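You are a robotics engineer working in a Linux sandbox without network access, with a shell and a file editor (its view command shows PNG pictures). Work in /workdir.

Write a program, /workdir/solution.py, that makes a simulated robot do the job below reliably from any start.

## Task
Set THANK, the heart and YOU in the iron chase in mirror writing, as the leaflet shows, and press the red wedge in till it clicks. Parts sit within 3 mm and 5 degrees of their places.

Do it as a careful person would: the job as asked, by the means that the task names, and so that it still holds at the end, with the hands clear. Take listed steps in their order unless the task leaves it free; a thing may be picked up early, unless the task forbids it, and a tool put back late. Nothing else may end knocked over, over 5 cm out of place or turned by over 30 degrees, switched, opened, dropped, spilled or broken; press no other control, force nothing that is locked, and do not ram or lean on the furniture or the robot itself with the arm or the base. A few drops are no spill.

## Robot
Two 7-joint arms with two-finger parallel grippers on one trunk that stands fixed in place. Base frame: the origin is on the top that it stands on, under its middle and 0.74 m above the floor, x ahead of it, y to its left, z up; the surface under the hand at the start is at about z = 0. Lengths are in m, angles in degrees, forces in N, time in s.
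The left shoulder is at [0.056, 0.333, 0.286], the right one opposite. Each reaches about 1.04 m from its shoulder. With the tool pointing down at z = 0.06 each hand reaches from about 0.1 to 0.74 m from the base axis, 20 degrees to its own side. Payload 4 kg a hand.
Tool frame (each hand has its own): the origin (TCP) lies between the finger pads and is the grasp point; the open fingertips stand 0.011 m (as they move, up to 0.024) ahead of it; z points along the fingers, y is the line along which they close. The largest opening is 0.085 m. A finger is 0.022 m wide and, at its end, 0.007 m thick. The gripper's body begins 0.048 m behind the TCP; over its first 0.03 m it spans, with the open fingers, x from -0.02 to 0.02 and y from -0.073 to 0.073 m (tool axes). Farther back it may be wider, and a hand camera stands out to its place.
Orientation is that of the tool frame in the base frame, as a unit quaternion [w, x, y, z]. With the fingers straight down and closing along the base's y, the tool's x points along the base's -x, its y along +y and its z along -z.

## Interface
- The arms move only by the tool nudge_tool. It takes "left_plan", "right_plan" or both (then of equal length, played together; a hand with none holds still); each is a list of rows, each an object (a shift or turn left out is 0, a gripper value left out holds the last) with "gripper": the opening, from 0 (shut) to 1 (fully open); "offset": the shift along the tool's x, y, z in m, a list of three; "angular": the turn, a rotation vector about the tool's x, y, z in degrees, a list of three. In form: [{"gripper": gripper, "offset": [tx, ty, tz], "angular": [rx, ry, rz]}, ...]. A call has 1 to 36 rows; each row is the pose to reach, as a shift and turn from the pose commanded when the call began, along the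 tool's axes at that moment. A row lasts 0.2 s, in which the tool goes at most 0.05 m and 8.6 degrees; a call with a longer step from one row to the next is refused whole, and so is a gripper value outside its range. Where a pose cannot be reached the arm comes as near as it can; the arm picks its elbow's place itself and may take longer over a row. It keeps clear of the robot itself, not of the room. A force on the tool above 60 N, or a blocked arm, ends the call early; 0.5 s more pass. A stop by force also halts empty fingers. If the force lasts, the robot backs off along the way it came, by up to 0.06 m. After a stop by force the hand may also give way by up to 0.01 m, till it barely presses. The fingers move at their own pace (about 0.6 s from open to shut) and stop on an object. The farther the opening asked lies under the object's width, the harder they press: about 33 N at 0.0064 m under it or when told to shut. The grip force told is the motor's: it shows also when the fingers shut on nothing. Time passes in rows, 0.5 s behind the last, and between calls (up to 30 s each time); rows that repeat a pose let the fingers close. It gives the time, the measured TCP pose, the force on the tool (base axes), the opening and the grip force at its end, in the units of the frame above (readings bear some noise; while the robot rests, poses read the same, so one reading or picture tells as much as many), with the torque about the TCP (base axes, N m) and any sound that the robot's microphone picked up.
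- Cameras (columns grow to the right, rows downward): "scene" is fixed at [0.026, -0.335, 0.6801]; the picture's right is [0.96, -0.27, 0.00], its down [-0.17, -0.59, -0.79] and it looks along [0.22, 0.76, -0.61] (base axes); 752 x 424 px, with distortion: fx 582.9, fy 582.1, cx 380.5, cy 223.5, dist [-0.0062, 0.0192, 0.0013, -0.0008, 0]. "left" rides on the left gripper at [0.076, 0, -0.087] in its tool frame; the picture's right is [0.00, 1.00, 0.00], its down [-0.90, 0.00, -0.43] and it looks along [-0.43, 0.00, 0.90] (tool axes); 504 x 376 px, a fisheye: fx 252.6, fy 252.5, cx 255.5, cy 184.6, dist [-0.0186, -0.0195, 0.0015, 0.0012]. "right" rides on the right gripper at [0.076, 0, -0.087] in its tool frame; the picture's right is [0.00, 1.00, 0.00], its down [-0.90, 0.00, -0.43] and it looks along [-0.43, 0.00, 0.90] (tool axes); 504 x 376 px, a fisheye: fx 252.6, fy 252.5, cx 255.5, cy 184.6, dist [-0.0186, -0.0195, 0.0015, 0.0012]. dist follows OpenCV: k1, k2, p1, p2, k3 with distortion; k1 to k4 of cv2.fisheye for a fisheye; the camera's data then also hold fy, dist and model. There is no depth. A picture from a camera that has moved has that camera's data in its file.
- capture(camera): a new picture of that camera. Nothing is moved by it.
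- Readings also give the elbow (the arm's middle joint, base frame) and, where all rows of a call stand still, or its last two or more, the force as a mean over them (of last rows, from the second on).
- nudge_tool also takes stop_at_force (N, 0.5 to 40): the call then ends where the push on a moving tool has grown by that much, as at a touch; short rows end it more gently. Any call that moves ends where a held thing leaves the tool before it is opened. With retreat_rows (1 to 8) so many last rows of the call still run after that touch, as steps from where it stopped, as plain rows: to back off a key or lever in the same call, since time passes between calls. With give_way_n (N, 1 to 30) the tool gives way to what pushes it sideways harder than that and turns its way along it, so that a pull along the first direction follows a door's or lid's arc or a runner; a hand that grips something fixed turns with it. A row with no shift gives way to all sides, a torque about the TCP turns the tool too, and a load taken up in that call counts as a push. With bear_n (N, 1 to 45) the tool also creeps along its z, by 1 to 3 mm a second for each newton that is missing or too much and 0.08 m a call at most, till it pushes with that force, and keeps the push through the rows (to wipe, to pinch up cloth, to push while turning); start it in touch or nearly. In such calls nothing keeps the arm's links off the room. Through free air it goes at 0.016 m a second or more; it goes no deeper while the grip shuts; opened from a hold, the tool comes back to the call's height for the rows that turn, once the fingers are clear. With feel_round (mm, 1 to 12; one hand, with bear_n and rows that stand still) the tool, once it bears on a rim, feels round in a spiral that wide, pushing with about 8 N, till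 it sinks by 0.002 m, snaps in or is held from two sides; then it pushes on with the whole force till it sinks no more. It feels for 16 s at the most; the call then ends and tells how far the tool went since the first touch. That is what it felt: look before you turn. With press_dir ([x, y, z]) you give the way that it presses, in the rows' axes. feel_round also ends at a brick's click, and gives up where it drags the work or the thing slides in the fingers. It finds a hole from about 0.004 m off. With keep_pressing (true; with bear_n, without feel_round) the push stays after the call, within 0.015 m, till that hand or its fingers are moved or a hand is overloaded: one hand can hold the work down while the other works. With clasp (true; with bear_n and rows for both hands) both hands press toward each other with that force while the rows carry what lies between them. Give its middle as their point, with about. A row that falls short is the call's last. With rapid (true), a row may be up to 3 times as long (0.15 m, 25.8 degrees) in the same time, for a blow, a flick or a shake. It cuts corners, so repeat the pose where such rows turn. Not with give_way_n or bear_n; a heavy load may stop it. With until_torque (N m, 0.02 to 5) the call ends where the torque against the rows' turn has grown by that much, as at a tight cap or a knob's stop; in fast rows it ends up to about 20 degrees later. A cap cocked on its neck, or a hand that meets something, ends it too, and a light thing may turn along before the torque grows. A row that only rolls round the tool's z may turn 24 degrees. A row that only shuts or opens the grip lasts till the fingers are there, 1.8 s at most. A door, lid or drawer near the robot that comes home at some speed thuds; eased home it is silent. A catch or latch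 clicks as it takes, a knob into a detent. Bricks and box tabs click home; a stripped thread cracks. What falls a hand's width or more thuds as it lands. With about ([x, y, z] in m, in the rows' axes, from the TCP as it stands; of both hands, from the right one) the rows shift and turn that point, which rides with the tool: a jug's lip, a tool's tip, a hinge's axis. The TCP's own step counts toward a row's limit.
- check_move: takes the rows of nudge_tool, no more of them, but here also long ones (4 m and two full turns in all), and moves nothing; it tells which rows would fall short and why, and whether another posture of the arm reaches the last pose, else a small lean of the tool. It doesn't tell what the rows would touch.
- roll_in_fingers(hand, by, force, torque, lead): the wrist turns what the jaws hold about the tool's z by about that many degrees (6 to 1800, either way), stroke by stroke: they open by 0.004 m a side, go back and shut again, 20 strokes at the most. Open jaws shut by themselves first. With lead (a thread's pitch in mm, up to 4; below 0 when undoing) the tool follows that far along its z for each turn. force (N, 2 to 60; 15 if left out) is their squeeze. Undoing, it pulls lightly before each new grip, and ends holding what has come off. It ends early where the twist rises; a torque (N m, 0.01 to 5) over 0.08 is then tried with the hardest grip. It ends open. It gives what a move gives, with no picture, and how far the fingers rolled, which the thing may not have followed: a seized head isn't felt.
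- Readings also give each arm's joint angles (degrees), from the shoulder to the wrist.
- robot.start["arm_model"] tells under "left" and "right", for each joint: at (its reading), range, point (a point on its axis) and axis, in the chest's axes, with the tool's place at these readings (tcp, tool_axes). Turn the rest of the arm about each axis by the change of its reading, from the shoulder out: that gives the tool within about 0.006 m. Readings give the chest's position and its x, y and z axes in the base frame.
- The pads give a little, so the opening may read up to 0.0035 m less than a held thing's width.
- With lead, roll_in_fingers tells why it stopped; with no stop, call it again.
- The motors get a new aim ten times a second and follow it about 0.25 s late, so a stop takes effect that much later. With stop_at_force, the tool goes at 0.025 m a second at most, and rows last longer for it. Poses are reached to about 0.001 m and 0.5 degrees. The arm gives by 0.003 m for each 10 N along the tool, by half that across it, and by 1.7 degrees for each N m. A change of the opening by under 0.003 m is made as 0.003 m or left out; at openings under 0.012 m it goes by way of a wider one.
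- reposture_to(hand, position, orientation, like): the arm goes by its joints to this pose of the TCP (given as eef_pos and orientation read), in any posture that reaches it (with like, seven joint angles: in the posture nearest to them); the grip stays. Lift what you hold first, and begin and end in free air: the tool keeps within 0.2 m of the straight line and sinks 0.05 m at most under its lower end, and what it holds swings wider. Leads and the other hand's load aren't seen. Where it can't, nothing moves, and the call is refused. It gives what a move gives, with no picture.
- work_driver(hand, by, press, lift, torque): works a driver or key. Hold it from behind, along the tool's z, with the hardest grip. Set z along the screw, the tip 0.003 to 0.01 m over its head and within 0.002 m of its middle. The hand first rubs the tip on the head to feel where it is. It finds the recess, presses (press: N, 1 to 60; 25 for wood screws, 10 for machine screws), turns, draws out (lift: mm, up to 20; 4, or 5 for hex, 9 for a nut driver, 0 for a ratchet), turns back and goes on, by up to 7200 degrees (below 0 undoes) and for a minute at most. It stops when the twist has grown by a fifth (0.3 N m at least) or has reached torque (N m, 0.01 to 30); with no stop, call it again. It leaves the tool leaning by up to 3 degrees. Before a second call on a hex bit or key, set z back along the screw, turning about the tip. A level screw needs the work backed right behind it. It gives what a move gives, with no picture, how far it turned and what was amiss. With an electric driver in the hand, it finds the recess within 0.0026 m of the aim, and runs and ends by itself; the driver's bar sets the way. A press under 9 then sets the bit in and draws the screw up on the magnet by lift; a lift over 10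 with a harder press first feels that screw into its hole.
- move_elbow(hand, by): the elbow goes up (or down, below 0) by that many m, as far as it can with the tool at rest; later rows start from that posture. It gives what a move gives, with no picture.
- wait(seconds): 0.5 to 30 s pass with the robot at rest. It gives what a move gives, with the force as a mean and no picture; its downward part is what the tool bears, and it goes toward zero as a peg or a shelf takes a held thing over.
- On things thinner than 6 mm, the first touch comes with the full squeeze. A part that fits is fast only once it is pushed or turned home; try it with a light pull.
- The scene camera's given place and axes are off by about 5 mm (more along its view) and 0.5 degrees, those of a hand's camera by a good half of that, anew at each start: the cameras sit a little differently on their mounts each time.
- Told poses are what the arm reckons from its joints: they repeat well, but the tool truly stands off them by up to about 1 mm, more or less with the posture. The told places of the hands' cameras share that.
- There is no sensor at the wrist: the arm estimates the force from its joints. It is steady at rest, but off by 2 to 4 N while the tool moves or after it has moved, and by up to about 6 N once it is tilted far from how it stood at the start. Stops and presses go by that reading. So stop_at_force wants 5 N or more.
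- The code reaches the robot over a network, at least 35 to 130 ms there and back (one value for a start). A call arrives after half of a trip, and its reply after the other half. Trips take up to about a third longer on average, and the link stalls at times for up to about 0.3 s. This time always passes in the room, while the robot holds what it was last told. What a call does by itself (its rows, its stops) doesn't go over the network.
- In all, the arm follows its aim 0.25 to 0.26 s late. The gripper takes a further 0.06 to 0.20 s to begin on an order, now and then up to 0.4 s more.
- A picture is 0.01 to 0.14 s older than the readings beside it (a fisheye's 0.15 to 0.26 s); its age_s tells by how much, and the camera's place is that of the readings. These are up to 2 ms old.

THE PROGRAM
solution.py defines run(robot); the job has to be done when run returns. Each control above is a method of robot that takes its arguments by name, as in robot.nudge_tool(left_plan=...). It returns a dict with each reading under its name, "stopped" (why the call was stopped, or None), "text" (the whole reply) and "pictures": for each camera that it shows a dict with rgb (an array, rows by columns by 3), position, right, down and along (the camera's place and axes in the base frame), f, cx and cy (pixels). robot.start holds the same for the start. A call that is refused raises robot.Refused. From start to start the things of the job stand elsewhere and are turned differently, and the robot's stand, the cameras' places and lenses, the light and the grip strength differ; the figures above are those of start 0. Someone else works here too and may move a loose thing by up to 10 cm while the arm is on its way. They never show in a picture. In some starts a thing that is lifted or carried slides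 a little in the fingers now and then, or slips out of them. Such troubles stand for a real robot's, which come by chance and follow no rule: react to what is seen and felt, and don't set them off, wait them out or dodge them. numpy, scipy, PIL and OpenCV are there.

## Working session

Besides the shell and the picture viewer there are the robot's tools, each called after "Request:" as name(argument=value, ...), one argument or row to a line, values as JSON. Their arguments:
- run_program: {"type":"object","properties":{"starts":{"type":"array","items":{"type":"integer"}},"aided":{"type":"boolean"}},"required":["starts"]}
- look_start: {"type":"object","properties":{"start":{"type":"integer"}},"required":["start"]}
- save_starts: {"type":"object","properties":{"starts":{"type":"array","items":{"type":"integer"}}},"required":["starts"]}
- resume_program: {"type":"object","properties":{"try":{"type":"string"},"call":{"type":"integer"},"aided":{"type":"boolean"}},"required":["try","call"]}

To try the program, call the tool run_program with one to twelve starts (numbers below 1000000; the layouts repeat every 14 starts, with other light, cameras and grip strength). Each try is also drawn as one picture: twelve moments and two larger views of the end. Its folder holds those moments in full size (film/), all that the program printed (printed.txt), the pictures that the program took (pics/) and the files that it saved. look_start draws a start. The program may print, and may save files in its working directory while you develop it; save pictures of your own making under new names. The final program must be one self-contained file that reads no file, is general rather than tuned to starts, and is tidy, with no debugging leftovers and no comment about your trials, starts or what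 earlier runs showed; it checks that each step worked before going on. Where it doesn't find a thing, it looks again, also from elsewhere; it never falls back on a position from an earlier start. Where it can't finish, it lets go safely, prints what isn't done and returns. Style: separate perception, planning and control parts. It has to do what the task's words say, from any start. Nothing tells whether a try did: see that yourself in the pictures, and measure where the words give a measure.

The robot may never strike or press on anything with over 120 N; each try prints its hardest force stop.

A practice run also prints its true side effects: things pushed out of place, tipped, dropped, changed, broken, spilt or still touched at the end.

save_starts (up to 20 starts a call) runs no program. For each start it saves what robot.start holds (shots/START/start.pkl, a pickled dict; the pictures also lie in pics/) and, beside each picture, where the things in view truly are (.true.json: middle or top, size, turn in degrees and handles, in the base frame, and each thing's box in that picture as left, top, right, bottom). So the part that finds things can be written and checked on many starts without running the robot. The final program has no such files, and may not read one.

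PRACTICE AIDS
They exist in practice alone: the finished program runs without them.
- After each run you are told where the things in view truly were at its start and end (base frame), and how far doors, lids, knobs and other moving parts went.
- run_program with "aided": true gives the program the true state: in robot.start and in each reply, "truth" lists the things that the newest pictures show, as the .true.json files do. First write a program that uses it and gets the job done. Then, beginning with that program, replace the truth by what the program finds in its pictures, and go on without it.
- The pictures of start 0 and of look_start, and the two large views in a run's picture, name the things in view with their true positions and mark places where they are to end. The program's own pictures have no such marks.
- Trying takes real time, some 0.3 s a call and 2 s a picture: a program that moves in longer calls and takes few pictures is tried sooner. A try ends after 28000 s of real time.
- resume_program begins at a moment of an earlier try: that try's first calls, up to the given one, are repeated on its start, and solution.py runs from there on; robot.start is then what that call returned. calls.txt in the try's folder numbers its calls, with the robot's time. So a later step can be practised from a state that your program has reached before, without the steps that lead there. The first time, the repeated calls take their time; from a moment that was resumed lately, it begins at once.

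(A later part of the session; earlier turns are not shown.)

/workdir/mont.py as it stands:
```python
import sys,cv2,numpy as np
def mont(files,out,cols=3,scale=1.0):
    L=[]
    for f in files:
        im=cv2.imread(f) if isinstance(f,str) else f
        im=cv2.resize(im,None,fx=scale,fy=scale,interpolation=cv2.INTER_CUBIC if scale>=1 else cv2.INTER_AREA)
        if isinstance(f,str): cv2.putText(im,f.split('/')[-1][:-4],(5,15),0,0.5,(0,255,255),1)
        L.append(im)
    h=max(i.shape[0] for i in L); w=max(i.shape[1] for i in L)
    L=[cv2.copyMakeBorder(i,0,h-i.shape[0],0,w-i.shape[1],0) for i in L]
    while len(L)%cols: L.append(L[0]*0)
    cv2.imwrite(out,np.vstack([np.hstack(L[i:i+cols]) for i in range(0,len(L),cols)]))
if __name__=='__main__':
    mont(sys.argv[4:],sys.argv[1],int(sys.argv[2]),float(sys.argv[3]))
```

```bash
cd /workdir; ls; wc -l src/*.py; ls runs | tail -20
```

```text
__pycache__
bench
build.py
cal.py
calib0.py
calls.py
cg.py
checks.py
collect.py
crop.py
dev.py
drops.py
dv.py
e1.py
ed.py
foot.py
foot2.py
foot3.py
holds.py
lint.py
mc.py
mc2.py
mc3.py
mc4.py
mc5.py
mkbench.py
mkresume.py
mont.py
peek.py
pics
rec.py
runs
shots
snap.py
solution.py
src
src_013
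src_024
start0
t.py
t2.py
t3.py
t4.py
t5.py
t6.py
t7.py
t8.py
v
x0.npy
   129 src/a_base.py
    77 src/b_a_model.py
    66 src/b_type.py
   118 src/c_view.py
   201 src/d_fixture.py
   317 src/e_pieces.py
   216 src/f_scene.py
   127 src/g_reach.py
   257 src/h_grasp.py
    98 src/k_arm.py
   523 src/m_job.py
    95 src/z_dev.py
  2224 total
023_start90
023_start93
024_start100
024_start101
024_start94
024_start95
024_start96
024_start97
024_start98
024_start99
025_start101
025_start94
025_start97
026_start97
027_start14
027_start17
027_start20
027_start21
027_start23
027_start26
```

```bash
cd /workdir; cat mkbench.py; cat drops.py; cat build.py; cat dv.py
```

```text
# mkbench.py run... : the views after each drop, with the scene before it and the true place
from dv import *
import re
def tname(n): return 'heart block' if n=='heart' else 'locking wedge' if n=='wedge' else f'letter {n.lower()} block'
for run in sys.argv[1:]:
    start,log=pickle.load(open(f'runs/{run}/log.pkl','rb')); ev=start['events']; L=open(f'runs/{run}/log.txt').read().splitlines()
    cams={r['pictures'][k['camera']]['rgb'].tobytes()[200000:200064]:k['camera'] for n,k,r in log if n=='capture' and k['camera']!='scene'}
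    bias={cams[v['rgb'].tobytes()[200000:200064]]:v['bias'] for e in ev[:40] for v in e['views'] if v['rgb'].tobytes()[200000:200064] in cams}
    for i,l in enumerate(L):
        if ' DROP:' not in l: continue
        t=int(l.split()[0]); name=l.split("'")[1]; j=next((j for j in range(i,len(L)) if ' picked:' in L[j]),len(L)-1); t1=int(L[j].split()[0])
        sc=dict([e for e in ev if e['t']<t-0.6][-1]['scene']); sc['pieces']=[p for p in sc['pieces'] if p[0][0]!=name]
        views=[]; T=None
        for n,k,r in log:
            if n=='capture' and t+0.6<r['clock']<t1:
                tr=[x for x in r.get('truth',[]) if x['name']==tname(name)]
                if not tr: continue
                T=T or tr[0]; s=k['camera']; tool=rpose(r,s).shifted(bias[s][6:])
                v=View(r['pictures'][s],bias[s],[b.moved(tool) for b in gripper_boxes(r[s+'_gripper_width'])]); c=np.array(T['centre'])
                if np.linalg.norm(c-tr[0]['centre'])<2*MM and np.linalg.norm(c-v.pose.p)<0.3 and v.shows(c[None])[0]: views.append(dict(dview(v),t=r['clock']))
        if not views: continue
        c=np.array(T['centre']); fits=[e['fit'] for e in ev if t<e['t']<=t1+0.6 and e['kind']=='identify' and np.linalg.norm(e['fit'][1][0]-c)<2.5*MM and e['fit'][0]==name]
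        pickle.dump(dict(scene=sc,name=name,truth=T,views=views[:22],fit=fits[-1] if fits else None),open(f'bench/{run[:3]}_{run.split("start")[1]}_{name}.pkl','wb'))
        print(run,name,len(views),T['centre'],T['yaw'],T['tilt'],desc(ev_fit(fits[-1])) if fits else None)
import sys,re,glob
for f in sorted(glob.glob(f'runs/{sys.argv[1]}_*/log.txt')):
    L=open(f).read().splitlines(); print(f)
    for i,l in enumerate(L):
        if ' DROP:' in l:
            t=int(l.split()[0]); j=next((j for j in range(i,len(L)) if ' picked:' in L[j]),len(L)-1)
            st=[x for x in L[i:j] if ' step:' in x]
            print('  ',t,l.split('DROP:')[1].replace('np.str_',''),'+',int(L[j].split()[0])-t,'s', sum(' identify' in x for x in L[i:j]),'ids',sum(' gone' in x for x in L[i:j]),'gone',len(st),'steps |',st[-1].split('step:')[1].split(' to ')[0] if st else '', '|',L[j].split('picked:')[-1][-16:])
import glob,sys,os,re
FILES=sorted(glob.glob('/workdir/src/*.py'))
def load(g):
    for f in FILES: exec(compile(open(f).read(),f,'exec'),g)
if __name__=='__main__':
    if 'dev' in sys.argv: text=''.join(open(f).read() for f in FILES)
    else: text=''.join(l for f in FILES if 'z_dev' not in f for l in open(f) if not l.rstrip().endswith('# dev'))
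    if 'stress' in sys.argv: text=text.replace('STRESS = 0','STRESS = 0.6')
    open('/workdir/solution.py','w').write(text); print(len(text.splitlines()),'lines')
import sys,pickle,glob,json,time; sys.path.insert(0,'/workdir')
import build; build.load(globals())
from mont import mont
LOG[0]='/dev/stdout'
np.set_printoptions(suppress=True,precision=2,linewidth=200)
def rpose(r,side):
    w,x,y,z=r[side+'_orientation']; return Pose(r[side+'_eef_pos'],Rotation.from_quat((x,y,z,w)).as_matrix())
def mkview(p,cam,read,mounts):
    if cam=='scene': v=View(p)
    else:
        t=rpose(read,cam); w=read[cam+'_gripper_width']
        v=View(p,mounts[cam],[b.moved(t) for b in gripper_boxes(w)]); v.tool=t; v.width=w
    v.cam=cam; v.tag=p.get('tag',''); return v
def newmounts(): return {'left':np.zeros(9),'right':np.zeros(9)}
def startviews(s,mounts):
    S=pickle.load(open(f'/workdir/shots/{s}/start.pkl','rb'))
    return [mkview(p,c,S,mounts) for c,p in S['pictures'].items()]
def runviews(d,mounts):
    return [mkview(p,p['cam'],p['read'],mounts) for p in pickle.load(open(f'/workdir/runs/{d}/shots.pkl','rb'))]
def truth(s):
    T={}
    for f in glob.glob(f'/workdir/shots/{s%14}/pics/*.true.json'):
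        for t in json.load(open(f))['things']:
            n=t['name']; k=n.split()[1].upper() if 'letter' in n else 'heart' if 'heart' in n else n.split()[-1]
            T[k]=t
    return T
EDG=[(i,j) for i in range(8) for j in range(i) if np.abs(CORNERS[i]-CORNERS[j]).sum()==2]
def bgr(v,k=1): return cv2.resize(v.rgb[:,:,::-1],None,fx=k,fy=k,interpolation=cv2.INTER_CUBIC)
def drawbox(im,v,b,col=(0,255,255),k=1):
    c=b.corners()
    for i,j in EDG:
        P=np.linspace(c[i],c[j],12); ok=unit(P-v.pose.p)@v.pose.R[:,2]>0.2
        if ok.sum()>1: cv2.polylines(im,[np.int32(((v.project(P[ok])+0.5)*k-0.5)*8)],False,col,1,cv2.LINE_AA,3)
RUNS={int(d.split('start')[-1]):d.split('/')[-1] for d in sorted(glob.glob('/workdir/runs/009_*')+glob.glob('/workdir/runs/011_*'))}
def dataset(s):
    import os
    m=newmounts(); V=runviews(RUNS[s],m); f=f'/workdir/v/cal{s}.pkl'
    if not os.path.exists(f):
        S=V[:3]; b=find_board(S); SV=[v for v in V[3:] if v.tag[0]=='S']
        b=calibrate(SV,b,list(m.values())); c0=find_chase(SV,b); c,ok=fit_chase(SV,c0,[],(5,4,3,2),5*MM); ok=(round(ok,2),c0.p[:2]*1e3)
        l=find_leaflet(V,b)
        pickle.dump((b.p,b.R,c.p,c.R,l.p,l.R,m),open(f,'wb')); print(s,ok,b.p[:2]*1e3,c.p[:2]*1e3,round(c.yaw/DEG,2),l.p[:2]*1e3,round(l.yaw/DEG,1),[np.r_[x[:3]*1e3,x[3:]/DEG] for x in m.values()])
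    a=pickle.load(open(f,'rb'))
    for k in m: m[k][:len(a[6][k])]=a[6][k]
    return V,Pose(a[0],a[1]),Pose(a[2],a[3]),Pose(a[4],a[5])
def ev_view(d,cache={}):
    if id(d) not in cache:
        v=View.__new__(View); v.__dict__.update(d); v.told=Pose(*d['told']); v.hand=[Box(Pose(*p),h) for p,h in d['hand']]; v.load=[Box(Pose(*p),h) for p,h in d['load']]; v.tag=''
        cache[id(d)]=(d,v)
    return cache[id(d)][1]
def ev_fit(f): return Fit(SHAPES.get(f[0],PLAIN_BLOCK),Pose(*f[1]),level=f[2])
def ev_scene(e):
    s=e['scene']; sc=Scene(Pose(*s["board"]),Pose(*s["leaflet"])); sc.chase=Pose(*s["chase"]); sc.surveyed=True
    sc.pieces=[Piece(ev_fit(f),[ev_view(v) for v in vs],read,moves=mv) for f,read,vs,mv in s['pieces']]
    return sc
def events(run): return pickle.load(open(f'/workdir/runs/{run}/log.pkl','rb'))[0]['events']
def showfit(p,fit,label=''):
    P=ground_grid(Pose(p.frame.p+p.frame.R[:,2]*p.distance,p.frame.R),(PATCH_REACH,)*2,PATCH_STEP/2)
    im=p.view.sample(p.view.rgb,p.view.project(P))[:,:,::-1].copy(); im=np.uint8(255*(im/255.)**0.55); raw=im.copy()
    o=lambda x:np.int32(((p.outline(x)/16+0.5)/OVERSAMPLING-0.5)*2*8)
    cv2.polylines(im,[cv2.convexHull(o(fit.pose.to_world(fit.shape.body)))],True,(255,255,0),1,cv2.LINE_AA,3)
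    if fit.shape.face.size and fit.pose.to_local(p.frame.p)[2]>0: cv2.polylines(im,[o(fit.pose.to_world(fit.shape.face[2]))],True,(255,0,255),1,cv2.LINE_AA,3)
    e=p.errors(fit.shape,fit.pose).reshape(PATCH_SIZE,PATCH_SIZE,-1)[:,:,:3]; s=cv2.resize(np.uint8(np.clip(128+e[:,:,::-1]*200,0,255)),im.shape[:2])
    w=cv2.resize(np.uint8(np.clip(np.dstack([1-p.weight[:,0].reshape(PATCH_SIZE,-1)/p.worth,p.seen[:,0].reshape(PATCH_SIZE,-1)*0.8,p.seen[:,0].reshape(PATCH_SIZE,-1)*0.8]),0,1)*255),im.shape[:2])
    im=np.vstack([np.hstack([raw,im]),np.hstack([w,s])]); cv2.putText(im,label,(2,12),0,0.42,(0,255,255),1); return im
```

```bash
cd /workdir; cat src/a_base.py src/b_a_model.py src/c_view.py; cut -c1-200 src/b_type.py
```

```text
"""Sets THANK, the heart and YOU in the iron chase in mirror writing and locks the line with the wedge.

Lengths are in metres, angles in radians unless a name says degrees, poses are in the robot's base frame.
A piece's own frame has x along the line of type, y towards the head of its letter and z out of its face.
"""
import copy
import itertools
import math
from dataclasses import dataclass, field, replace
from functools import cached_property, lru_cache

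import cv2
import numpy as np
from scipy.ndimage import maximum_filter
from scipy.spatial.transform import Rotation

MM = 0.001
DEG = math.pi / 180
UP = np.array([0.0, 0.0, 1.0])

# ======================================================================================================
# Geometry
# ======================================================================================================


def turn(vector):
    """Rotation matrix of a rotation vector."""
    return cv2.Rodrigues(np.asarray(vector, float))[0]


def turn_vector(matrix):
    return Rotation.from_matrix(matrix).as_rotvec()


def about_z(angle):
    return turn(UP * angle)


def unit(vector):
    return vector / (np.linalg.norm(vector, axis=-1, keepdims=True) + 1e-12)


def wrap(angle):
    return (angle + math.pi) % (2 * math.pi) - math.pi


def direction_of(bearing, slope):
    """The unit vector that is tipped off the vertical by slope, towards that bearing."""
    return about_z(bearing) @ (math.sin(slope), 0, math.cos(slope))


def angle_between(a, b):
    return math.acos(np.clip(unit(a) @ unit(b), -1, 1))


class Pose:
    """A rigid frame: origin p and axes R (as columns)."""

    def __init__(self, p=(0, 0, 0), R=np.eye(3)):
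        self.p, self.R = np.array(p, float), np.array(R, float)

    @staticmethod
    def flat(x, y, yaw, z=0.0):
        return Pose((x, y, z), about_z(yaw))

    def __mul__(self, other):
        return Pose(self.p + self.R @ other.p, self.R @ other.R)

    def inverse(self):
        return Pose(-self.R.T @ self.p, self.R.T)

    def to_world(self, points):
        return np.asarray(points) @ self.R.T + self.p

    def to_local(self, points):
        return (np.asarray(points) - self.p) @ self.R

    def shifted(self, shift):
        return Pose(self.p + shift, self.R)

    def stepped(self, step):
        """Shifted by step[:3] and turned by step[3:], both along its own axes."""
        return self * Pose(step[:3], turn(step[3:]))

    @property
    def yaw(self):
        return math.atan2(self.R[1, 0], self.R[0, 0])

    def angle_to(self, other):
        return math.acos(np.clip((np.trace(self.R.T @ other.R) - 1) / 2, -1, 1))


def near(a, b, distance, angle):
    return np.linalg.norm(a.p - b.p) < distance and a.angle_to(b) < angle


CORNERS = np.array(list(itertools.product((-1.0, 1.0), repeat=3)))


class Box:
    def __init__(self, pose, half):
        self.pose, self.half = pose, np.array(half, float)

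    def moved(self, frame):
        return Box(frame * self.pose, self.half)

    def grown(self, margin):
        return Box(self.pose, self.half + margin)

    def corners(self):
        return self.pose.to_world(CORNERS * self.half)

    def distance(self, points):
        """Signed distance of points from the surface, below 0 inside."""
        q = np.abs(self.pose.to_local(points)) - self.half
        return np.linalg.norm(np.maximum(q, 0), axis=-1) + np.minimum(q.max(axis=-1), 0)

    def hit(self, origin, rays):
        """How far along each ray the box is met; infinite for a miss."""
        o, d = self.pose.to_local(origin), rays @ self.pose.R + 1e-12
        a, b = (-self.half - o) / d, (self.half - o) / d
        near, far = np.minimum(a, b).max(axis=-1), np.maximum(a, b).min(axis=-1)
        return np.where((near < far) & (near > 0), near, np.inf)


def hidden(eye, points, boxes):
    """Whether any of the boxes stands between the eye and each point."""
    rays = points - eye
    return np.any([box.hit(eye, rays) < 1 for box in boxes] + [np.zeros(points.shape[:-1], bool)], axis=0)


# ======================================================================================================
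# The shapes of the things and of the hand
# ======================================================================================================

BOARD_HALF = np.array([310, 120]) * MM
MAT_HALF = np.array([304, 114]) * MM
MAT_GRID = 25.4 * MM
BOARD_TOP = 9 * MM

CHASE_HALF = np.array([119.5, 26.5]) * MM  # the chase's x runs from the wedge's end to the start of the line
CHANNEL_HALF = np.array([107.5, 14.5]) * MM
CHASE_FLOOR = BOARD_TOP + 5 * MM
CHASE_RIM = BOARD_TOP + 16 * MM

PAGE_WIDTH, PAGE_LENGTH, PAGE_LEAN = 420 * MM, 315 * MM, 33 * DEG

CAMERA_ON_TOOL = np.array([76, 0, -87]) * MM
FULL_OPENING = 85 * MM
PAD_HALF_WIDTH = 11 * MM


def span(x, y, z):
    """The box between these limits, given in millimetres."""
    low, high = np.sort([x, y, z], axis=1).T * MM
    return Box(Pose((low + high) / 2), (high - low) / 2)


def tip_advance(opening):
    """How far the fingertips stand ahead of the TCP."""
    return np.interp(opening / MM, (0, 28, 42, 64.5, 85), (23.7, 23.3, 22.0, 17.6, 10.6)) * MM


def gripper_boxes(opening):
    """Pads, their backs, the links and the palm, in the tool frame."""
    gap, tip = opening / 2 / MM, tip_advance(opening) / MM
    parts = ((11, gap, gap + 7, tip - 38, tip), (11, gap + 7, gap + 13, tip - 45, tip - 6),
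             (19, gap - 3, min(gap + 32, 76), -50, tip - 41))
    return [span((-x, x), (s * inner, s * outer), z) for x, inner, outer, *z in parts for s in (-1, 1)] + [
        span((-20, 20), (-74, 74), (-100, -46))]


def hand_boxes(opening):
    """The gripper with the wrist, the connector, the camera and its housing."""
    return gripper_boxes(opening) + [
        span((-40, 40), (-40, 40), (-350, -95)), span((-56, -20), (-30, 30), (-125, -83)),
        span((20, 100), (-17, 17), (-117, -83)), span((30, 77), (-46, 46), (-175, -145))]


TABLE = span((-1000, 1000), (-1000, 1000), (-100, 0))
TRUNK_LEDGE = span((-120, 75), (-30, 30), (85, 112))
ROBOT_BOXES = [TRUNK_LEDGE, span((-54, 54), (-38, 38), (0, 85)), span((-38, 38), (-54, 54), (0, 64)),
               span((-20, 20), (-20, 20), (0, 900)),
               span((20, 100), (290, 370), (0, 340)), span((20, 100), (-370, -290), (0, 340))]


def chase_boxes(chase):
    (x, y), (inner_x, inner_y) = CHASE_HALF / MM, CHANNEL_HALF / MM
    z = (BOARD_TOP / MM, CHASE_RIM / MM)
    walls = [span((-x, x), (s * inner_y, s * y), z) for s in (-1, 1)]
    ends = [span((s * inner_x, s * x), (-y, y), z) for s in (-1, 1)]
    return [box.moved(chase) for box in walls + ends + [span((-x, x), (-y, y), (z[0], CHASE_FLOOR / MM))]]


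def board_box(board):
    return Box(board.shifted(UP * BOARD_TOP / 2), (*BOARD_HALF, BOARD_TOP / 2))


def page_frame(leaflet):
    """The leaflet's page: z runs up it from the middle of its foot, x into it."""
    return leaflet * Pose(R=turn((0, PAGE_LEAN, 0)))


def leaflet_box(leaflet):
    side = PAGE_WIDTH / 2 / MM + 3
    return span((-3, 20), (-side, side), (0, PAGE_LENGTH / MM)).moved(page_frame(leaflet))


# ======================================================================================================
# Perception: pictures
# ======================================================================================================

MAT_RATIOS = np.array([-0.55, 0.18])  # log(red / green) and log(green / blue) of the mat in white light
WOOD_WARMTH = ((0, 12, 40, 80, 130, 180, 215, 255), (6, 11, 30, 48, 66, 54, 38, 24))  # View.warm of wood by brightness


def ramp(x, low, high):
    return np.clip((x - low) / (high - low), 0, 1)


class View:
    """One picture. bias tells how its camera stands off the told place and is shared by all views of that camera:
    a shift and a turn on the mount, and a shift of the whole hand."""

    def __init__(self, picture, bias=np.zeros(9), hand=(), load=()):
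        self.rgb, self.bias, self.hand, self.load = picture["rgb"], bias, list(hand), list(load)
        u, _, vt = np.linalg.svd(np.stack([picture[k] for k in ("right", "down", "along")], axis=1))
        self.told = Pose(picture["position"], u @ vt)
        self.focal = np.array([picture["f"], picture.get("fy", picture["f"])])
        self.centre = np.array([picture["cx"], picture["cy"]])
        self.dist = np.r_[picture.get("dist", []), np.zeros(5)]
        self.fisheye = picture.get("model") == "fisheye"

    @property
    def pose(self):
        return self.told.stepped(self.bias[:6]).shifted(self.bias[6:])

    def project(self, points, pose=None):
        q, k = (pose or self.pose).to_local(points), self.dist
        if self.fisheye:
            r = np.hypot(q[..., 0], q[..., 1]) + 1e-12
            a = np.minimum(np.arctan2(r, q[..., 2]), 1.5)
            s = a * a
            xy = q[..., :2] * (a * (1 + s * (k[0] + s * (k[1] + s * (k[2] + s * k[3])))) / r)[..., None]
        else:
            xy = np.clip(q[..., :2] / np.maximum(q[..., 2:], 1e-3), -1.2, 1.2)
            x, y = xy[..., 0], xy[..., 1]
            s = x * x + y * y
            skew = np.stack([2 * k[2] * x * y + k[3] * (s + 2 * x * x), 2 * k[3] * x * y + k[2] * (s + 2 * y * y)], -1)
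            xy = xy * (1 + s * (k[0] + s * (k[1] + s * k[4])))[..., None] + skew
        return xy * self.focal + self.centre

    @staticmethod
    def sample(image, pixels, outside=0):
        pixels = pixels.astype(np.float32)
        if pixels.ndim == 2:
            return View.sample(image, pixels[None], outside)[0]
        return cv2.remap(image, pixels, None, cv2.INTER_LINEAR, borderValue=outside)

    def shows(self, points, margin=3 * MM):
        """Whether these points lie in the picture and aren't hidden by the camera's hand or what that holds."""
        pose, pixels = self.pose, self.project(points)
        inside = ((pixels > 3) & (pixels < np.array(self.rgb.shape[1::-1]) - 4)).all(axis=-1)
        inside &= unit(points - pose.p) @ pose.R[:, 2] > 0.57
        return inside & ~hidden(pose.p, points, [box.grown(margin) for box in self.hand + self.load])

    def values(self, image, points, margin=3 * MM):
        """The image's values at these points; NaN where they don't show."""
        return np.where(self.shows(points, margin), self.sample(image, self.project(points)), np.nan)

    @cached_property
    def brightness(self):
        return cv2.cvtColor(self.rgb.astype(np.float32), cv2.COLOR_RGB2GRAY)

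    @cached_property
    def tints(self):
        """Red minus green and green minus blue, with the camera's colour cast taken out."""
        rgb = cv2.GaussianBlur(self.rgb.astype(np.float32), (0, 0), 0.6)
        ratios, lit = -np.diff(np.log(rgb + 4), axis=-1), (self.brightness > 55) & (self.brightness < 190)
        cast, mat = np.zeros(2), lit & (ratios[..., 0] < -0.33) & (ratios[..., 1] > 0)
        if mat.sum() > 500:
            cast = np.clip(np.median(ratios[mat], axis=0) - MAT_RATIOS, -0.15, 0.15)
        grey = lit & (np.abs(ratios - cast) < 0.09).all(axis=-1)
        if grey.sum() > 8000:
            cast = np.median(ratios[grey], axis=0)
        return -np.diff(rgb * np.exp([-cast[0], 0, cast[1]]).astype(np.float32), axis=-1)

    @cached_property
    def warm(self):
        """A mix of the tints that is 0 on all greys and on the mat, and grows with the light on wood and on red."""
        return np.maximum(self.tints @ np.float32([0.39, 1]), 0) * (1 - self.burnt)

    @cached_property
    def burnt(self):
        """Where glare or over-exposure has left no colour."""
        return ramp(cv2.GaussianBlur(self.rgb.min(axis=-1).astype(np.float32), (0, 0), 1), 185, 215)

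    @cached_property
    def full_warmth(self):
        """How warm wood would be at each pixel's brightness."""
        return np.interp(cv2.GaussianBlur(self.brightness, (0, 0), 1.3), *WOOD_WARMTH).astype(np.float32)

    @cached_property
    def green(self):
        return ramp(-self.tints[..., 0] / (self.brightness + 6), 0.14, 0.28)

    @cached_property
    def red(self):
        return ramp(self.tints @ np.float32([1, -1.4]) / (self.full_warmth + 3), 0.3, 0.9) * (1 - self.burnt)

    @cached_property
    def wood(self):
        return ramp(self.warm / self.full_warmth, 0.22, 0.72) * (1 - self.red)


def ground_grid(frame, half, step):
    """Points on the frame's plane, as an image whose columns run along its x."""
    x, y = (np.arange(-round(h / step), round(h / step) + 1) * step for h in half)
    return frame.to_world(np.stack(np.broadcast_arrays(x[None], y[:, None], 0.0), axis=-1))


def best_of(views, image_name, points):
    """The highest value that any view has at each point; NaN where none shows it."""
    return np.fmax.reduce([view.values(getattr(view, image_name), points) for view in views])


def arc(centre, radii, start, end, power=1.0):
    """Points on an ellipse between two angles in degrees; a power below 1 squares it off."""
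    angles = np.linspace(start, end, 2 + abs(end - start) // 20) * DEG
    circle = np.stack([np.cos(angles), np.sin(angles)], axis=1)
    return (np.sign(circle) * np.abs(circle) ** power * radii + centre).tolist()


def mirrored(half):
    return half + [(-x, y) for x, y in reversed(half)]


def half_turned(half):
    return half + [(-x, -y) for x, y in half]


# Width of each block and the outline of its raised face in millimetres, as seen from above: in mirror writing.
FACES = {
    "T": (19, mirrored([(8, 11.8), (8, 7.9), (2, 7.9), (2, -11.8)])),
    "H": (22, mirrored([(5.5, 2), (5.5, 11.8), (9.5, 11.8), (9.5, -11.8), (5.5, -11.8), (5.5, -2)])),
    "A": (23, mirrored([(0, 6), (2.7, -1.8), (0, -1.8), (0, -6), (4.3, -6), (6, -11.8), (10, -11.8), (2.8, 11.8),
                        (0, 11.8)])),
    "N": (22, half_turned([(-9.5, -11.8), (-9.5, 11.8), (-5.6, 11.8), (-5.6, -4), (5, 11.8)])),
    "K": (21, [(9, 11.8), (5, 11.8), (5, 2.3), (-4, 11.8), (-8.8, 11.8), (-0.7, 2), (-8.8, -11.8), (-4, -11.8),
               (2.3, -2), (5, -4), (5, -11.8), (9, -11.8)]),
    "heart": (26, mirrored([(0, 8)] + arc((5.6, 5.5), (6, 6), 140, -35) + [(0, -12)])),
    "Y": (22, mirrored([(0, 4), (5.3, 11.6), (10, 11.6), (2, -0.3), (2, -11.8)])),
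    "O": (20, arc((0, 0), (8.8, 11.9), 0, 360, 0.8) + arc((0, 0), (4.6, 7.7), 360, 0, 0.8)),
    "U": (20, mirrored(arc((0, -3), (4.6, 4.6), -90, 0) + [(4.6, 11.8), (8.5, 11.8)]
                       + arc((0, -3), (8.5, 8.6), 0, -90))),
    "S": (18, half_turned(arc((0, 5), (7.2, 6.9), 150, -70) + arc((0, -5), (3.2, 2.9), 110, 330))),
    "E": (17, [(7, 11.8), (-7, 11.8), (-7, 7.8), (3, 7.8), (3, 2), (-5, 2), (-5, -2), (3, -2), (3, -7.8), (-7, -7.8),
               (-7, -11.8), (7, -11.8)]),
}
LINE = ("T", "H", "A", "N", "K", "heart", "Y", "O", "U", "wedge")
SAME_TURNED_ROUND = ("H", "N", "O", "S", "wedge")
RELIEF = 2.5 * MM
CHAMFER = 3.5 * MM
FILLING = np.array(list(itertools.product(np.linspace(-1, 1, 7), repeat=3)))
SKIN = FILLING[np.sort(np.abs(FILLING))[:, 1] == 1]


class Shape:
    """A kind of piece about the middle of its bounding box: a convex body and, on type, a raised face."""

    def __init__(self, name, size, outline=()):
        self.name, self.half = name, np.array(size) * MM / 2
        self.skin = SKIN * self.half
        self.face = np.array([[(x * MM, y * MM, self.half[2] - RELIEF * k) for x, y in outline] for k in (1, 0.5, 0)])
        self.middle = -UP * RELIEF / 2 * bool(outline)
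        self.body = CORNERS * (self.half + self.middle) + self.middle
        self.core = FILLING * (self.half + self.middle - 3 * MM) + self.middle
        if name == "wedge":
            low = CORNERS[:, 2] < 0
            foot, inward = self.body[low], CORNERS[low] * (-1, 0, 0)
            self.body = np.vstack([self.body[~low], foot + UP * CHAMFER, foot + inward * CHAMFER])
        ends = self.body.min(axis=0), self.body.max(axis=0)
        self.sides = [(axis, sign, end[axis], np.isclose(self.body[:, axis], end[axis]))
                      for axis in range(3) for sign, end in zip((-1, 1), ends)]
        self.redness = np.float32({"wedge": (1, 1, 1, 1), "heart": (0, 0, 0, 1)}.get(name, (0, 0, 0, 0)))


SHAPES = {name: Shape(name, (width, 28, 23), outline) for name, (width, outline) in FACES.items()}
SHAPES["wedge"] = Shape("wedge", (18, 28, 20))
PLAIN_BLOCK = Shape("block", (23.5, 23.5, 22))
```

```bash
cd /workdir; cat src/e_pieces.py
```

```text
# ======================================================================================================
# Perception: the pieces, by drawing their shapes and comparing that with the pictures
# ======================================================================================================

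PATCH_REACH, PATCH_STEP, OVERSAMPLING = 29 * MM, 1 * MM, 3
PATCH_SIZE = 2 * round(PATCH_REACH / PATCH_STEP) + 1
LAYERS = (255 * np.eye(4)).tolist()
DISC = cv2.getStructuringElement(cv2.MORPH_ELLIPSE, (9, 9))
CUBE_TURNS = Rotation.create_group("O").as_matrix().round()
TURNS_BETWEEN = [about_z(yaw * DEG) for yaw in range(0, 360, 18) if yaw % 90]
FREE, FLAT = np.eye(6), np.eye(6)[[0, 1, 5]]
PROBE = np.array([0.6 * MM] * 3 + [2.5 * DEG] * 3)


class Surroundings:
    """What may hide a piece, what it may rest on, and what has a piece's colours without being it."""

    def __init__(self, board, chase, leaflet, others=()):
        self.board, self.chase, self.others = board, chase, list(others)
        self.supports = [board_box(board)] + chase_boxes(chase) + self.others
        self.marks = span((-110, -87), (-25, 25), (CHASE_FLOOR / MM, CHASE_RIM / MM)).moved(chase)
        self.solids = self.supports + ROBOT_BOXES + [leaflet_box(leaflet)]
        self.coloured = [box.grown(1.5 * MM) for box in self.others] + [leaflet_box(leaflet).grown(4 * MM)]

    def backdrops(self, eye, rays):
        """The rays that end on the bare mat, and those that end on the chase."""
        on_chase = Box(self.chase, (*CHASE_HALF, CHASE_RIM)).grown(2 * MM).hit(eye, rays) < np.inf
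        return self.inside_mat(eye, rays, 3 * MM) & ~on_chase, on_chase

    def inside_mat(self, eye, rays, margin):
        on_top = self.board.to_local(eye + rays * ((BOARD_TOP - eye[2]) / np.minimum(rays[..., 2:], -1e-9)))
        return (np.abs(on_top[..., :2]) < MAT_HALF - margin).all(axis=-1)

    def lookalikes(self, eye, rays):
        """For wood and for red, the rays that end on something else of that colour."""
        border = (self.supports[0].grown(1.5 * MM).hit(eye, rays) < np.inf) & ~self.inside_mat(eye, rays, 1.5 * MM)
        both = hidden(eye, eye + 10 * rays, self.coloured)
        return np.stack([both | border, both | (self.marks.hit(eye, rays) < np.inf)], axis=-1)

    def allows(self, fit):
        """Whether a piece could be there, neither sunk into something nor hanging in the air."""
        sunk = any(box.distance(fit.pose.p) < 5 * MM for box in self.supports + [TABLE])
        return not sunk and self.height_over(fit.pose.to_world(fit.shape.skin)) < 6 * MM

    def height_over(self, points):
        """How far these points could sink before the first of them rests on something."""
        sky, floor = points * (1, 1, 0) + UP, np.zeros(len(points))
        for box in self.supports:
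            if box.distance(points[0]) < 45 * MM:
                floor = np.maximum(floor, 1 - Box(box.pose, box.half - (MM, MM, 0)).hit(sky, -UP))
        return (points[:, 2] - floor).min()

    def beyond_edges(self, point):
        """For board and chase, how far the point lies outside its nearest edge, and which way that edge faces."""
        for frame, half in ((self.board, BOARD_HALF), (self.chase, CHASE_HALF)):
            local = frame.to_local(point)[:2]
            axis = (np.abs(local) - half).argmax()
            yield abs(local[axis]) - half[axis], frame.R[:, axis] * np.sign(local[axis])

    def levels(self, point):
        """The heights at which a piece near this point could lie flat."""
        (board, _), (chase, _) = self.beyond_edges(point)
        fixed = ((0, board > 0), (BOARD_TOP, board < 8 * MM and chase > 0), (CHASE_RIM, chase < 8 * MM),
                 (CHASE_FLOOR, chase < 0))
        return [level for level, possible in fixed if possible] + [
            box.corners()[:, 2].max() for box in self.others if np.linalg.norm((box.pose.p - point)[:2]) < 16 * MM]

    def leanings(self, point):
        """The directions in which a piece near this point could lean off an edge or off another piece."""
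        (board, off_board), (chase, off_chase) = self.beyond_edges(point)
        across = self.chase.R[:, 1]
        ways = [off_board] * int(-12 * MM < board < 24 * MM) + [off_chase] * int(-12 * MM < chase < 24 * MM)
        ways += [across, -across] * int(chase < -8 * MM)
        return ways + [unit((point - box.pose.p) * (1, 1, 0)) for box in self.others if box.distance(point) < 14 * MM]


class Patch:
    """What one view shows round one piece, as a pinhole camera aimed at it would see that. Three layers tell how
    warm each place is, whether it has a piece's colour and whether it is red. Anything may show where there is a
    lookalike behind; a fourth layer charges for such places, so that a fit gains nothing by uncovering them."""

    def __init__(self, view, near, surroundings):
        eye, centre = view.pose.p, near.pose.p
        along = unit(centre - eye)
        right = unit(np.cross(view.pose.R[:, 1], along))
        self.view, self.distance = view, np.linalg.norm(centre - eye)
        self.frame = Pose(eye, np.stack([right, np.cross(along, right), along], axis=1))
        points = ground_grid(Pose(centre, self.frame.R), (PATCH_REACH, PATCH_REACH), PATCH_STEP)
        pixels, rays = view.project(points), points - eye
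        depth = near.hit(eye, rays)
        own = depth < np.inf
        covered = hidden(eye, eye + rays * np.where(own, depth, 0)[..., None], surroundings.solids)
        usable = view.shows(eye + rays * np.where(own, depth, 1)[..., None], 2 * MM)
        usable &= cv2.dilate(np.uint8(covered), np.ones((3, 3))) == 0
        brightness, warm, wood, red, green, burnt = (view.sample(image, pixels) for image in (
            view.brightness, view.warm, view.wood, view.red, view.green, view.burnt))
        # Glare makes wood and iron alike pale, but leaves the mat green.
        pale = ramp(brightness, 105, 145) * np.maximum(1 - wood - red - green, 0)
        on_mat, on_chase = surroundings.backdrops(eye, rays)
        clear = usable * (1 - burnt * ~on_mat) * (1 - pale * on_chase)
        self.visible, self.worth = clear[own].mean(), min(1, 0.18 / self.distance)
        self.blur = math.hypot(self.distance / 200, 0.4 * MM) / PATCH_STEP
        lit, lookalike = ramp(brightness, 10, 40), surroundings.lookalikes(eye, rays)
        alike, sure = lookalike.any(axis=-1), warm[own & usable & (wood + red > 0.7)]
        scale = max(np.percentile(sure, 75), 8) if len(sure) > 40 else 30

        def layers(*images):
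            return np.float32(np.stack(np.broadcast_arrays(*images), axis=-1)).reshape(-1, 4)

        self.seen = layers(warm / scale, wood + red + pale * on_mat, red, 0)
        self.background = self.seen * layers(alike, alike, lookalike[..., 1], 0) + np.float32([0, 0, 0, 1])
        self.weight = layers(1 - burnt, 0.4 * lit, 0.4 * lit * (1 - burnt), 0.28 * own * alike) * layers(*[clear] * 4)
        self.weight *= self.worth

    def outline(self, points):
        """Places on the oversampled canvas, in sixteenths of a pixel."""
        q = self.frame.to_local(points)
        at = (q[..., :2] / q[..., 2:] * self.distance + PATCH_REACH) / PATCH_STEP
        return np.int32(((at + 0.5) * OVERSAMPLING - 0.5) * 16)

    def draw(self, shape, pose):
        """How much of each pixel is filled by the sides across x, y and z and by the raised face or the chamfers."""
        canvas = np.zeros((PATCH_SIZE * OVERSAMPLING, PATCH_SIZE * OVERSAMPLING, 4), np.uint8)
        eye, body = pose.to_local(self.frame.p), self.outline(pose.to_world(shape.body))
        sides = [(cv2.convexHull(body[corners]), axis) for axis, sign, place, corners in shape.sides
                 if sign * (eye[axis] - place) > 0]
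        extra = self.outline(pose.to_world(shape.face)) if shape.face.size else [cv2.convexHull(body)]
        extra = [(polygon, 3) for polygon in extra]
        for polygon, layer in sides + extra if shape.face.size and eye[2] > shape.half[2] - RELIEF else extra + sides:
            cv2.fillPoly(canvas, [polygon], LAYERS[layer], shift=4)
        drawn = cv2.resize(canvas, (PATCH_SIZE, PATCH_SIZE), interpolation=cv2.INTER_AREA) * np.float32(1 / 255)
        return cv2.GaussianBlur(drawn, (0, 0), self.blur).reshape(-1, 4)

    def errors(self, shape, pose, blur=0.0):
        """Drawn minus seen. Each side is given the light that suits it best; a black face has no warmth."""
        drawn = self.draw(shape, pose)
        errors = (1 - drawn @ np.ones((4, 1), np.float32)) * self.background - self.seen
        lit = drawn[:, :3 + int(shape.redness[3])]
        weighted = (lit * self.weight[:, :1]).T
        light = np.linalg.solve(weighted @ lit + 3 * np.eye(len(weighted)), 3 * 0.8 - weighted @ errors[:, 0])
        errors[:, 0] += lit @ np.float32(np.clip(light, 0.12, 1.6))
        errors[:, 1] += drawn @ np.float32([1, 1, 1, shape.redness[3]])
        errors[:, 1] += (1 - shape.redness[3]) * drawn[:, 3] * np.minimum(self.seen[:, 1], 0.6)
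        errors[:, 2] += drawn @ shape.redness
        errors *= self.weight
        return (cv2.GaussianBlur(errors.reshape(PATCH_SIZE, -1, 4), (0, 0), blur) if blur else errors).ravel()

    def lacks(self, fit):
        """Whether enough of the place of this fit is in sight to tell that the piece isn't there."""
        sides = self.draw(fit.shape, fit.pose)[:, :3].T * self.weight[:, 1] / (0.4 * self.worth)
        return sides.sum() > 150 and (sides @ self.seen[:, 1] < 0.3 * sides.sum(axis=1) + 8).all()


def patches_of(views, near, surroundings, count=4):
    """The best few views of a place, from as different directions as there are."""
    centre = near.pose.p
    patches = [Patch(view, near, surroundings) for view in views
               if np.linalg.norm(view.pose.p - centre) < 0.36 and view.shows(centre[None], -3 * MM)[0]]
    patches, chosen = [patch for patch in patches if patch.visible > 0.45], []

    def use(patch):
        apart = min([angle_between(patch.frame.R[:, 2], other.frame.R[:, 2]) for other in chosen] + [40 * DEG])
        return patch.visible / patch.distance ** 2 * (apart + 5 * DEG)

    while patches and len(chosen) < count:
        chosen.append(max(patches, key=use))
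        patches.remove(chosen[-1])
    return chosen


@dataclass
class Fit:
    shape: Shape
    pose: Pose
    cost: float = math.inf
    level: float = None  # the height of what it lies flat on; None for a piece that leans

    @property
    def box(self):
        return Box(self.pose, self.shape.half)

    @property
    def lean(self):
        """How far the piece is from lying flat on one of its sides."""
        return math.acos(min(1, np.abs(self.pose.R[2]).max()))

    @property
    def doubt(self):
        """The cost, raised for positions that are rare or have more ways to match by chance."""
        leaning = 1 if self.level is not None else 1.15 if self.lean > 9 * DEG else 1.6
        return self.cost * leaning * (1.15 if self.pose.R[2, 2] < -0.7 else 1)

    def twins(self):
        """The poses in which the piece looks just the same."""
        return [self.pose] + [self.pose * Pose.flat(0, 0, math.pi)] * (self.shape.name in SAME_TURNED_ROUND)

    def agrees_with(self, other):
        return self.shape is other.shape and any(pose.angle_to(other.pose) < 40 * DEG for pose in self.twins())


def mismatch(patches, shape, pose, blur=0.0):
    return np.concatenate([patch.errors(shape, pose, blur) for patch in patches])


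def missed_share(patches, fit):
    """The errors of a fit as a share of all that there is to explain."""
    errors = mismatch(patches, fit.shape, fit.pose).reshape(-1, 4)
    seen = np.concatenate([patch.weight * (patch.seen - patch.background * (
        1 - patch.draw(fit.shape, fit.pose).sum(axis=1, keepdims=True))) for patch in patches])
    return np.square(errors[:, :3]).sum() / (np.square(seen[:, :3]).sum() + 1)


def refine(patches, shape, pose, freedoms, surroundings=None, rounds=6, blur=0.0):
    """Moves a shape along the freedoms (shifts and turns in base axes) until it matches the patches best.
    With surroundings it is also held to rest on them."""

    def moved(pose, amounts):
        step = amounts @ freedoms * PROBE
        return Pose(pose.p + step[:3], turn(step[3:]) @ pose.R)

    def errors(pose):
        gap = surroundings.height_over(pose.to_world(shape.skin)) if surroundings else 0.0
        return np.r_[mismatch(patches, shape, pose, blur), np.clip(gap / MM, -6, 6)]

    now, probes = errors(pose), np.eye(len(freedoms))
    for _ in range(rounds):
        slope = np.stack([errors(moved(pose, probe)) - errors(moved(pose, -probe)) for probe in probes]) / 2
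        step = -np.linalg.solve(slope @ slope.T + 0.05 * probes, slope @ now)
        step /= max(1, np.abs(step).max() / 4)
        tried = [(errors(moved(pose, k * step)), k) for k in (0.4, 1, 2)]
        after, k = min(tried, key=lambda result: result[0] @ result[0])
        if after @ after > 0.998 * (now @ now):
            break
        pose, now = moved(pose, k * step), after
    return Fit(shape, pose, float(now @ now))


def laid_flat(shape, pose, level):
    """The nearest pose in which the shape lies flat at that level."""
    axis = np.abs(pose.R[2]).argmax()
    up = pose.R[:, axis] * np.sign(pose.R[2, axis])
    return Pose((*pose.p[:2], level + shape.half[axis]), turn(unit(np.cross(up, UP)) * angle_between(up, UP)) @ pose.R)


def fitted(patches, shape, pose, level, surroundings, **options):
    """A fit that lies flat at the level or, with none, leans as it likes."""
    if level is None:
        return refine(patches, shape, pose, FREE, surroundings, **options)
    return replace(refine(patches, shape, laid_flat(shape, pose, level), FLAT, **options), level=level)


def rough_fits(patches, centre, surroundings):
    """Fits of a plain block that fills the same outlines: one for each level and one for each way of leaning."""
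    filled = [copy.copy(patch) for patch in patches]
    for patch in filled:
        solid = cv2.morphologyEx(patch.seen.reshape(PATCH_SIZE, -1, 4), cv2.MORPH_CLOSE, DISC).reshape(-1, 4)
        patch.seen = solid * np.float32([1, 1, 0, 0])
        patch.background = np.maximum(patch.seen * (patch.background[:, 1:2] != 0), np.float32([0, 0, 0, 1]))
    yaws, fits = [about_z(yaw * DEG) for yaw in (0, 30, 60)], []
    for level in surroundings.levels(centre):
        fits.append([fitted(filled, PLAIN_BLOCK, Pose(centre, R), level, surroundings, rounds=8, blur=1.5)
                     for R in yaws])
    for way in surroundings.leanings(centre):
        tip = turn(np.cross(UP, way) * 25 * DEG)
        freedoms = np.vstack([FREE[:3], np.r_[0, 0, 0, tip[:, 2]]])
        fits.append([refine(filled, PLAIN_BLOCK, Pose(centre, tip @ R), freedoms, surroundings, 8, 1.5) for R in yaws])
    return [min(tries, key=lambda fit: fit.cost) for tries in fits]


def best_round(patches, fit, turns, count, surroundings):
    """The best few fits of any shape that has the middle of this fit and is turned from it by one of the turns."""
    middle, guesses = fit.pose * Pose(fit.shape.middle), []
    for shape, R in itertools.product(SHAPES.values(), turns):
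        pose = middle * Pose(R=R) * Pose(-shape.middle)
        guesses.append((shape, pose if fit.level is None else laid_flat(shape, pose, fit.level)))
    guesses.sort(key=lambda guess: np.square(mismatch(patches, *guess, 1.5)).sum())
    return [fitted(patches, *guess, fit.level, surroundings) for guess in guesses[:count]]


def rivals(patches, fit, surroundings):
    """The best fits in the same place: several with the face the same way, one with it on each other side."""
    fits = best_round(patches, fit, [R for R in CUBE_TURNS if R[2, 2] == 1], 6, surroundings)
    for normal in np.vstack([np.eye(3)[:2], -np.eye(3)]):
        fits += best_round(patches, fit, [R for R in CUBE_TURNS if R[:, 2] @ normal == 1], 1, surroundings)
    return fits


def recognise(patches, centre, surroundings):
    """Fits of the likeliest shapes in their likeliest positions."""
    fits, roughs = [], rough_fits(patches, centre, surroundings)
    for rough in roughs:
        if rough.cost < 1.8 * min(other.cost for other in roughs):
            fits += best_round(patches, rough, list(CUBE_TURNS) + TURNS_BETWEEN, 5, surroundings)
    best = min(fits, key=lambda fit: fit.doubt)
    fits += [fitted(patches, best.shape, best.pose, level, surroundings)
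             for level in surroundings.levels(best.pose.p) if level != best.level]
    return fits + rivals(patches, min(fits, key=lambda fit: fit.doubt), surroundings)


def piece_spots(views, surroundings, margin):
    """Places on and round the board that have a piece's colours in all views and aren't explained otherwise."""
    step = 3 * MM
    points = ground_grid(surroundings.board.shifted(UP * 17 * MM), BOARD_HALF + margin, step)
    votes, voters = np.zeros(points.shape[:2]), np.zeros(points.shape[:2])
    for view in views:
        eye, pixels = view.pose.p, view.project(points)
        colours = np.stack([view.sample(view.wood, pixels), view.sample(view.red, pixels)], axis=-1)
        explained = surroundings.lookalikes(eye, points - eye)
        weight = (view.shows(points) & ~hidden(eye, points, ROBOT_BOXES) & ~explained.all(axis=-1)) * ramp(
            -np.linalg.norm(points - eye, axis=-1), -0.4, -0.2)
        votes += weight * cv2.morphologyEx((colours * ~explained).max(axis=-1), cv2.MORPH_CLOSE, np.ones((3, 3)))
        voters += weight * ~explained[..., 0]
    score = cv2.GaussianBlur(votes, (0, 0), 1.7) / (cv2.GaussianBlur(voters, (0, 0), 1.7) + 0.15)
    peaks = (score == maximum_filter(score, 11, mode="constant", cval=1)) & (score > 0.42)
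    return list(points[peaks][np.argsort(-score[peaks])])
```

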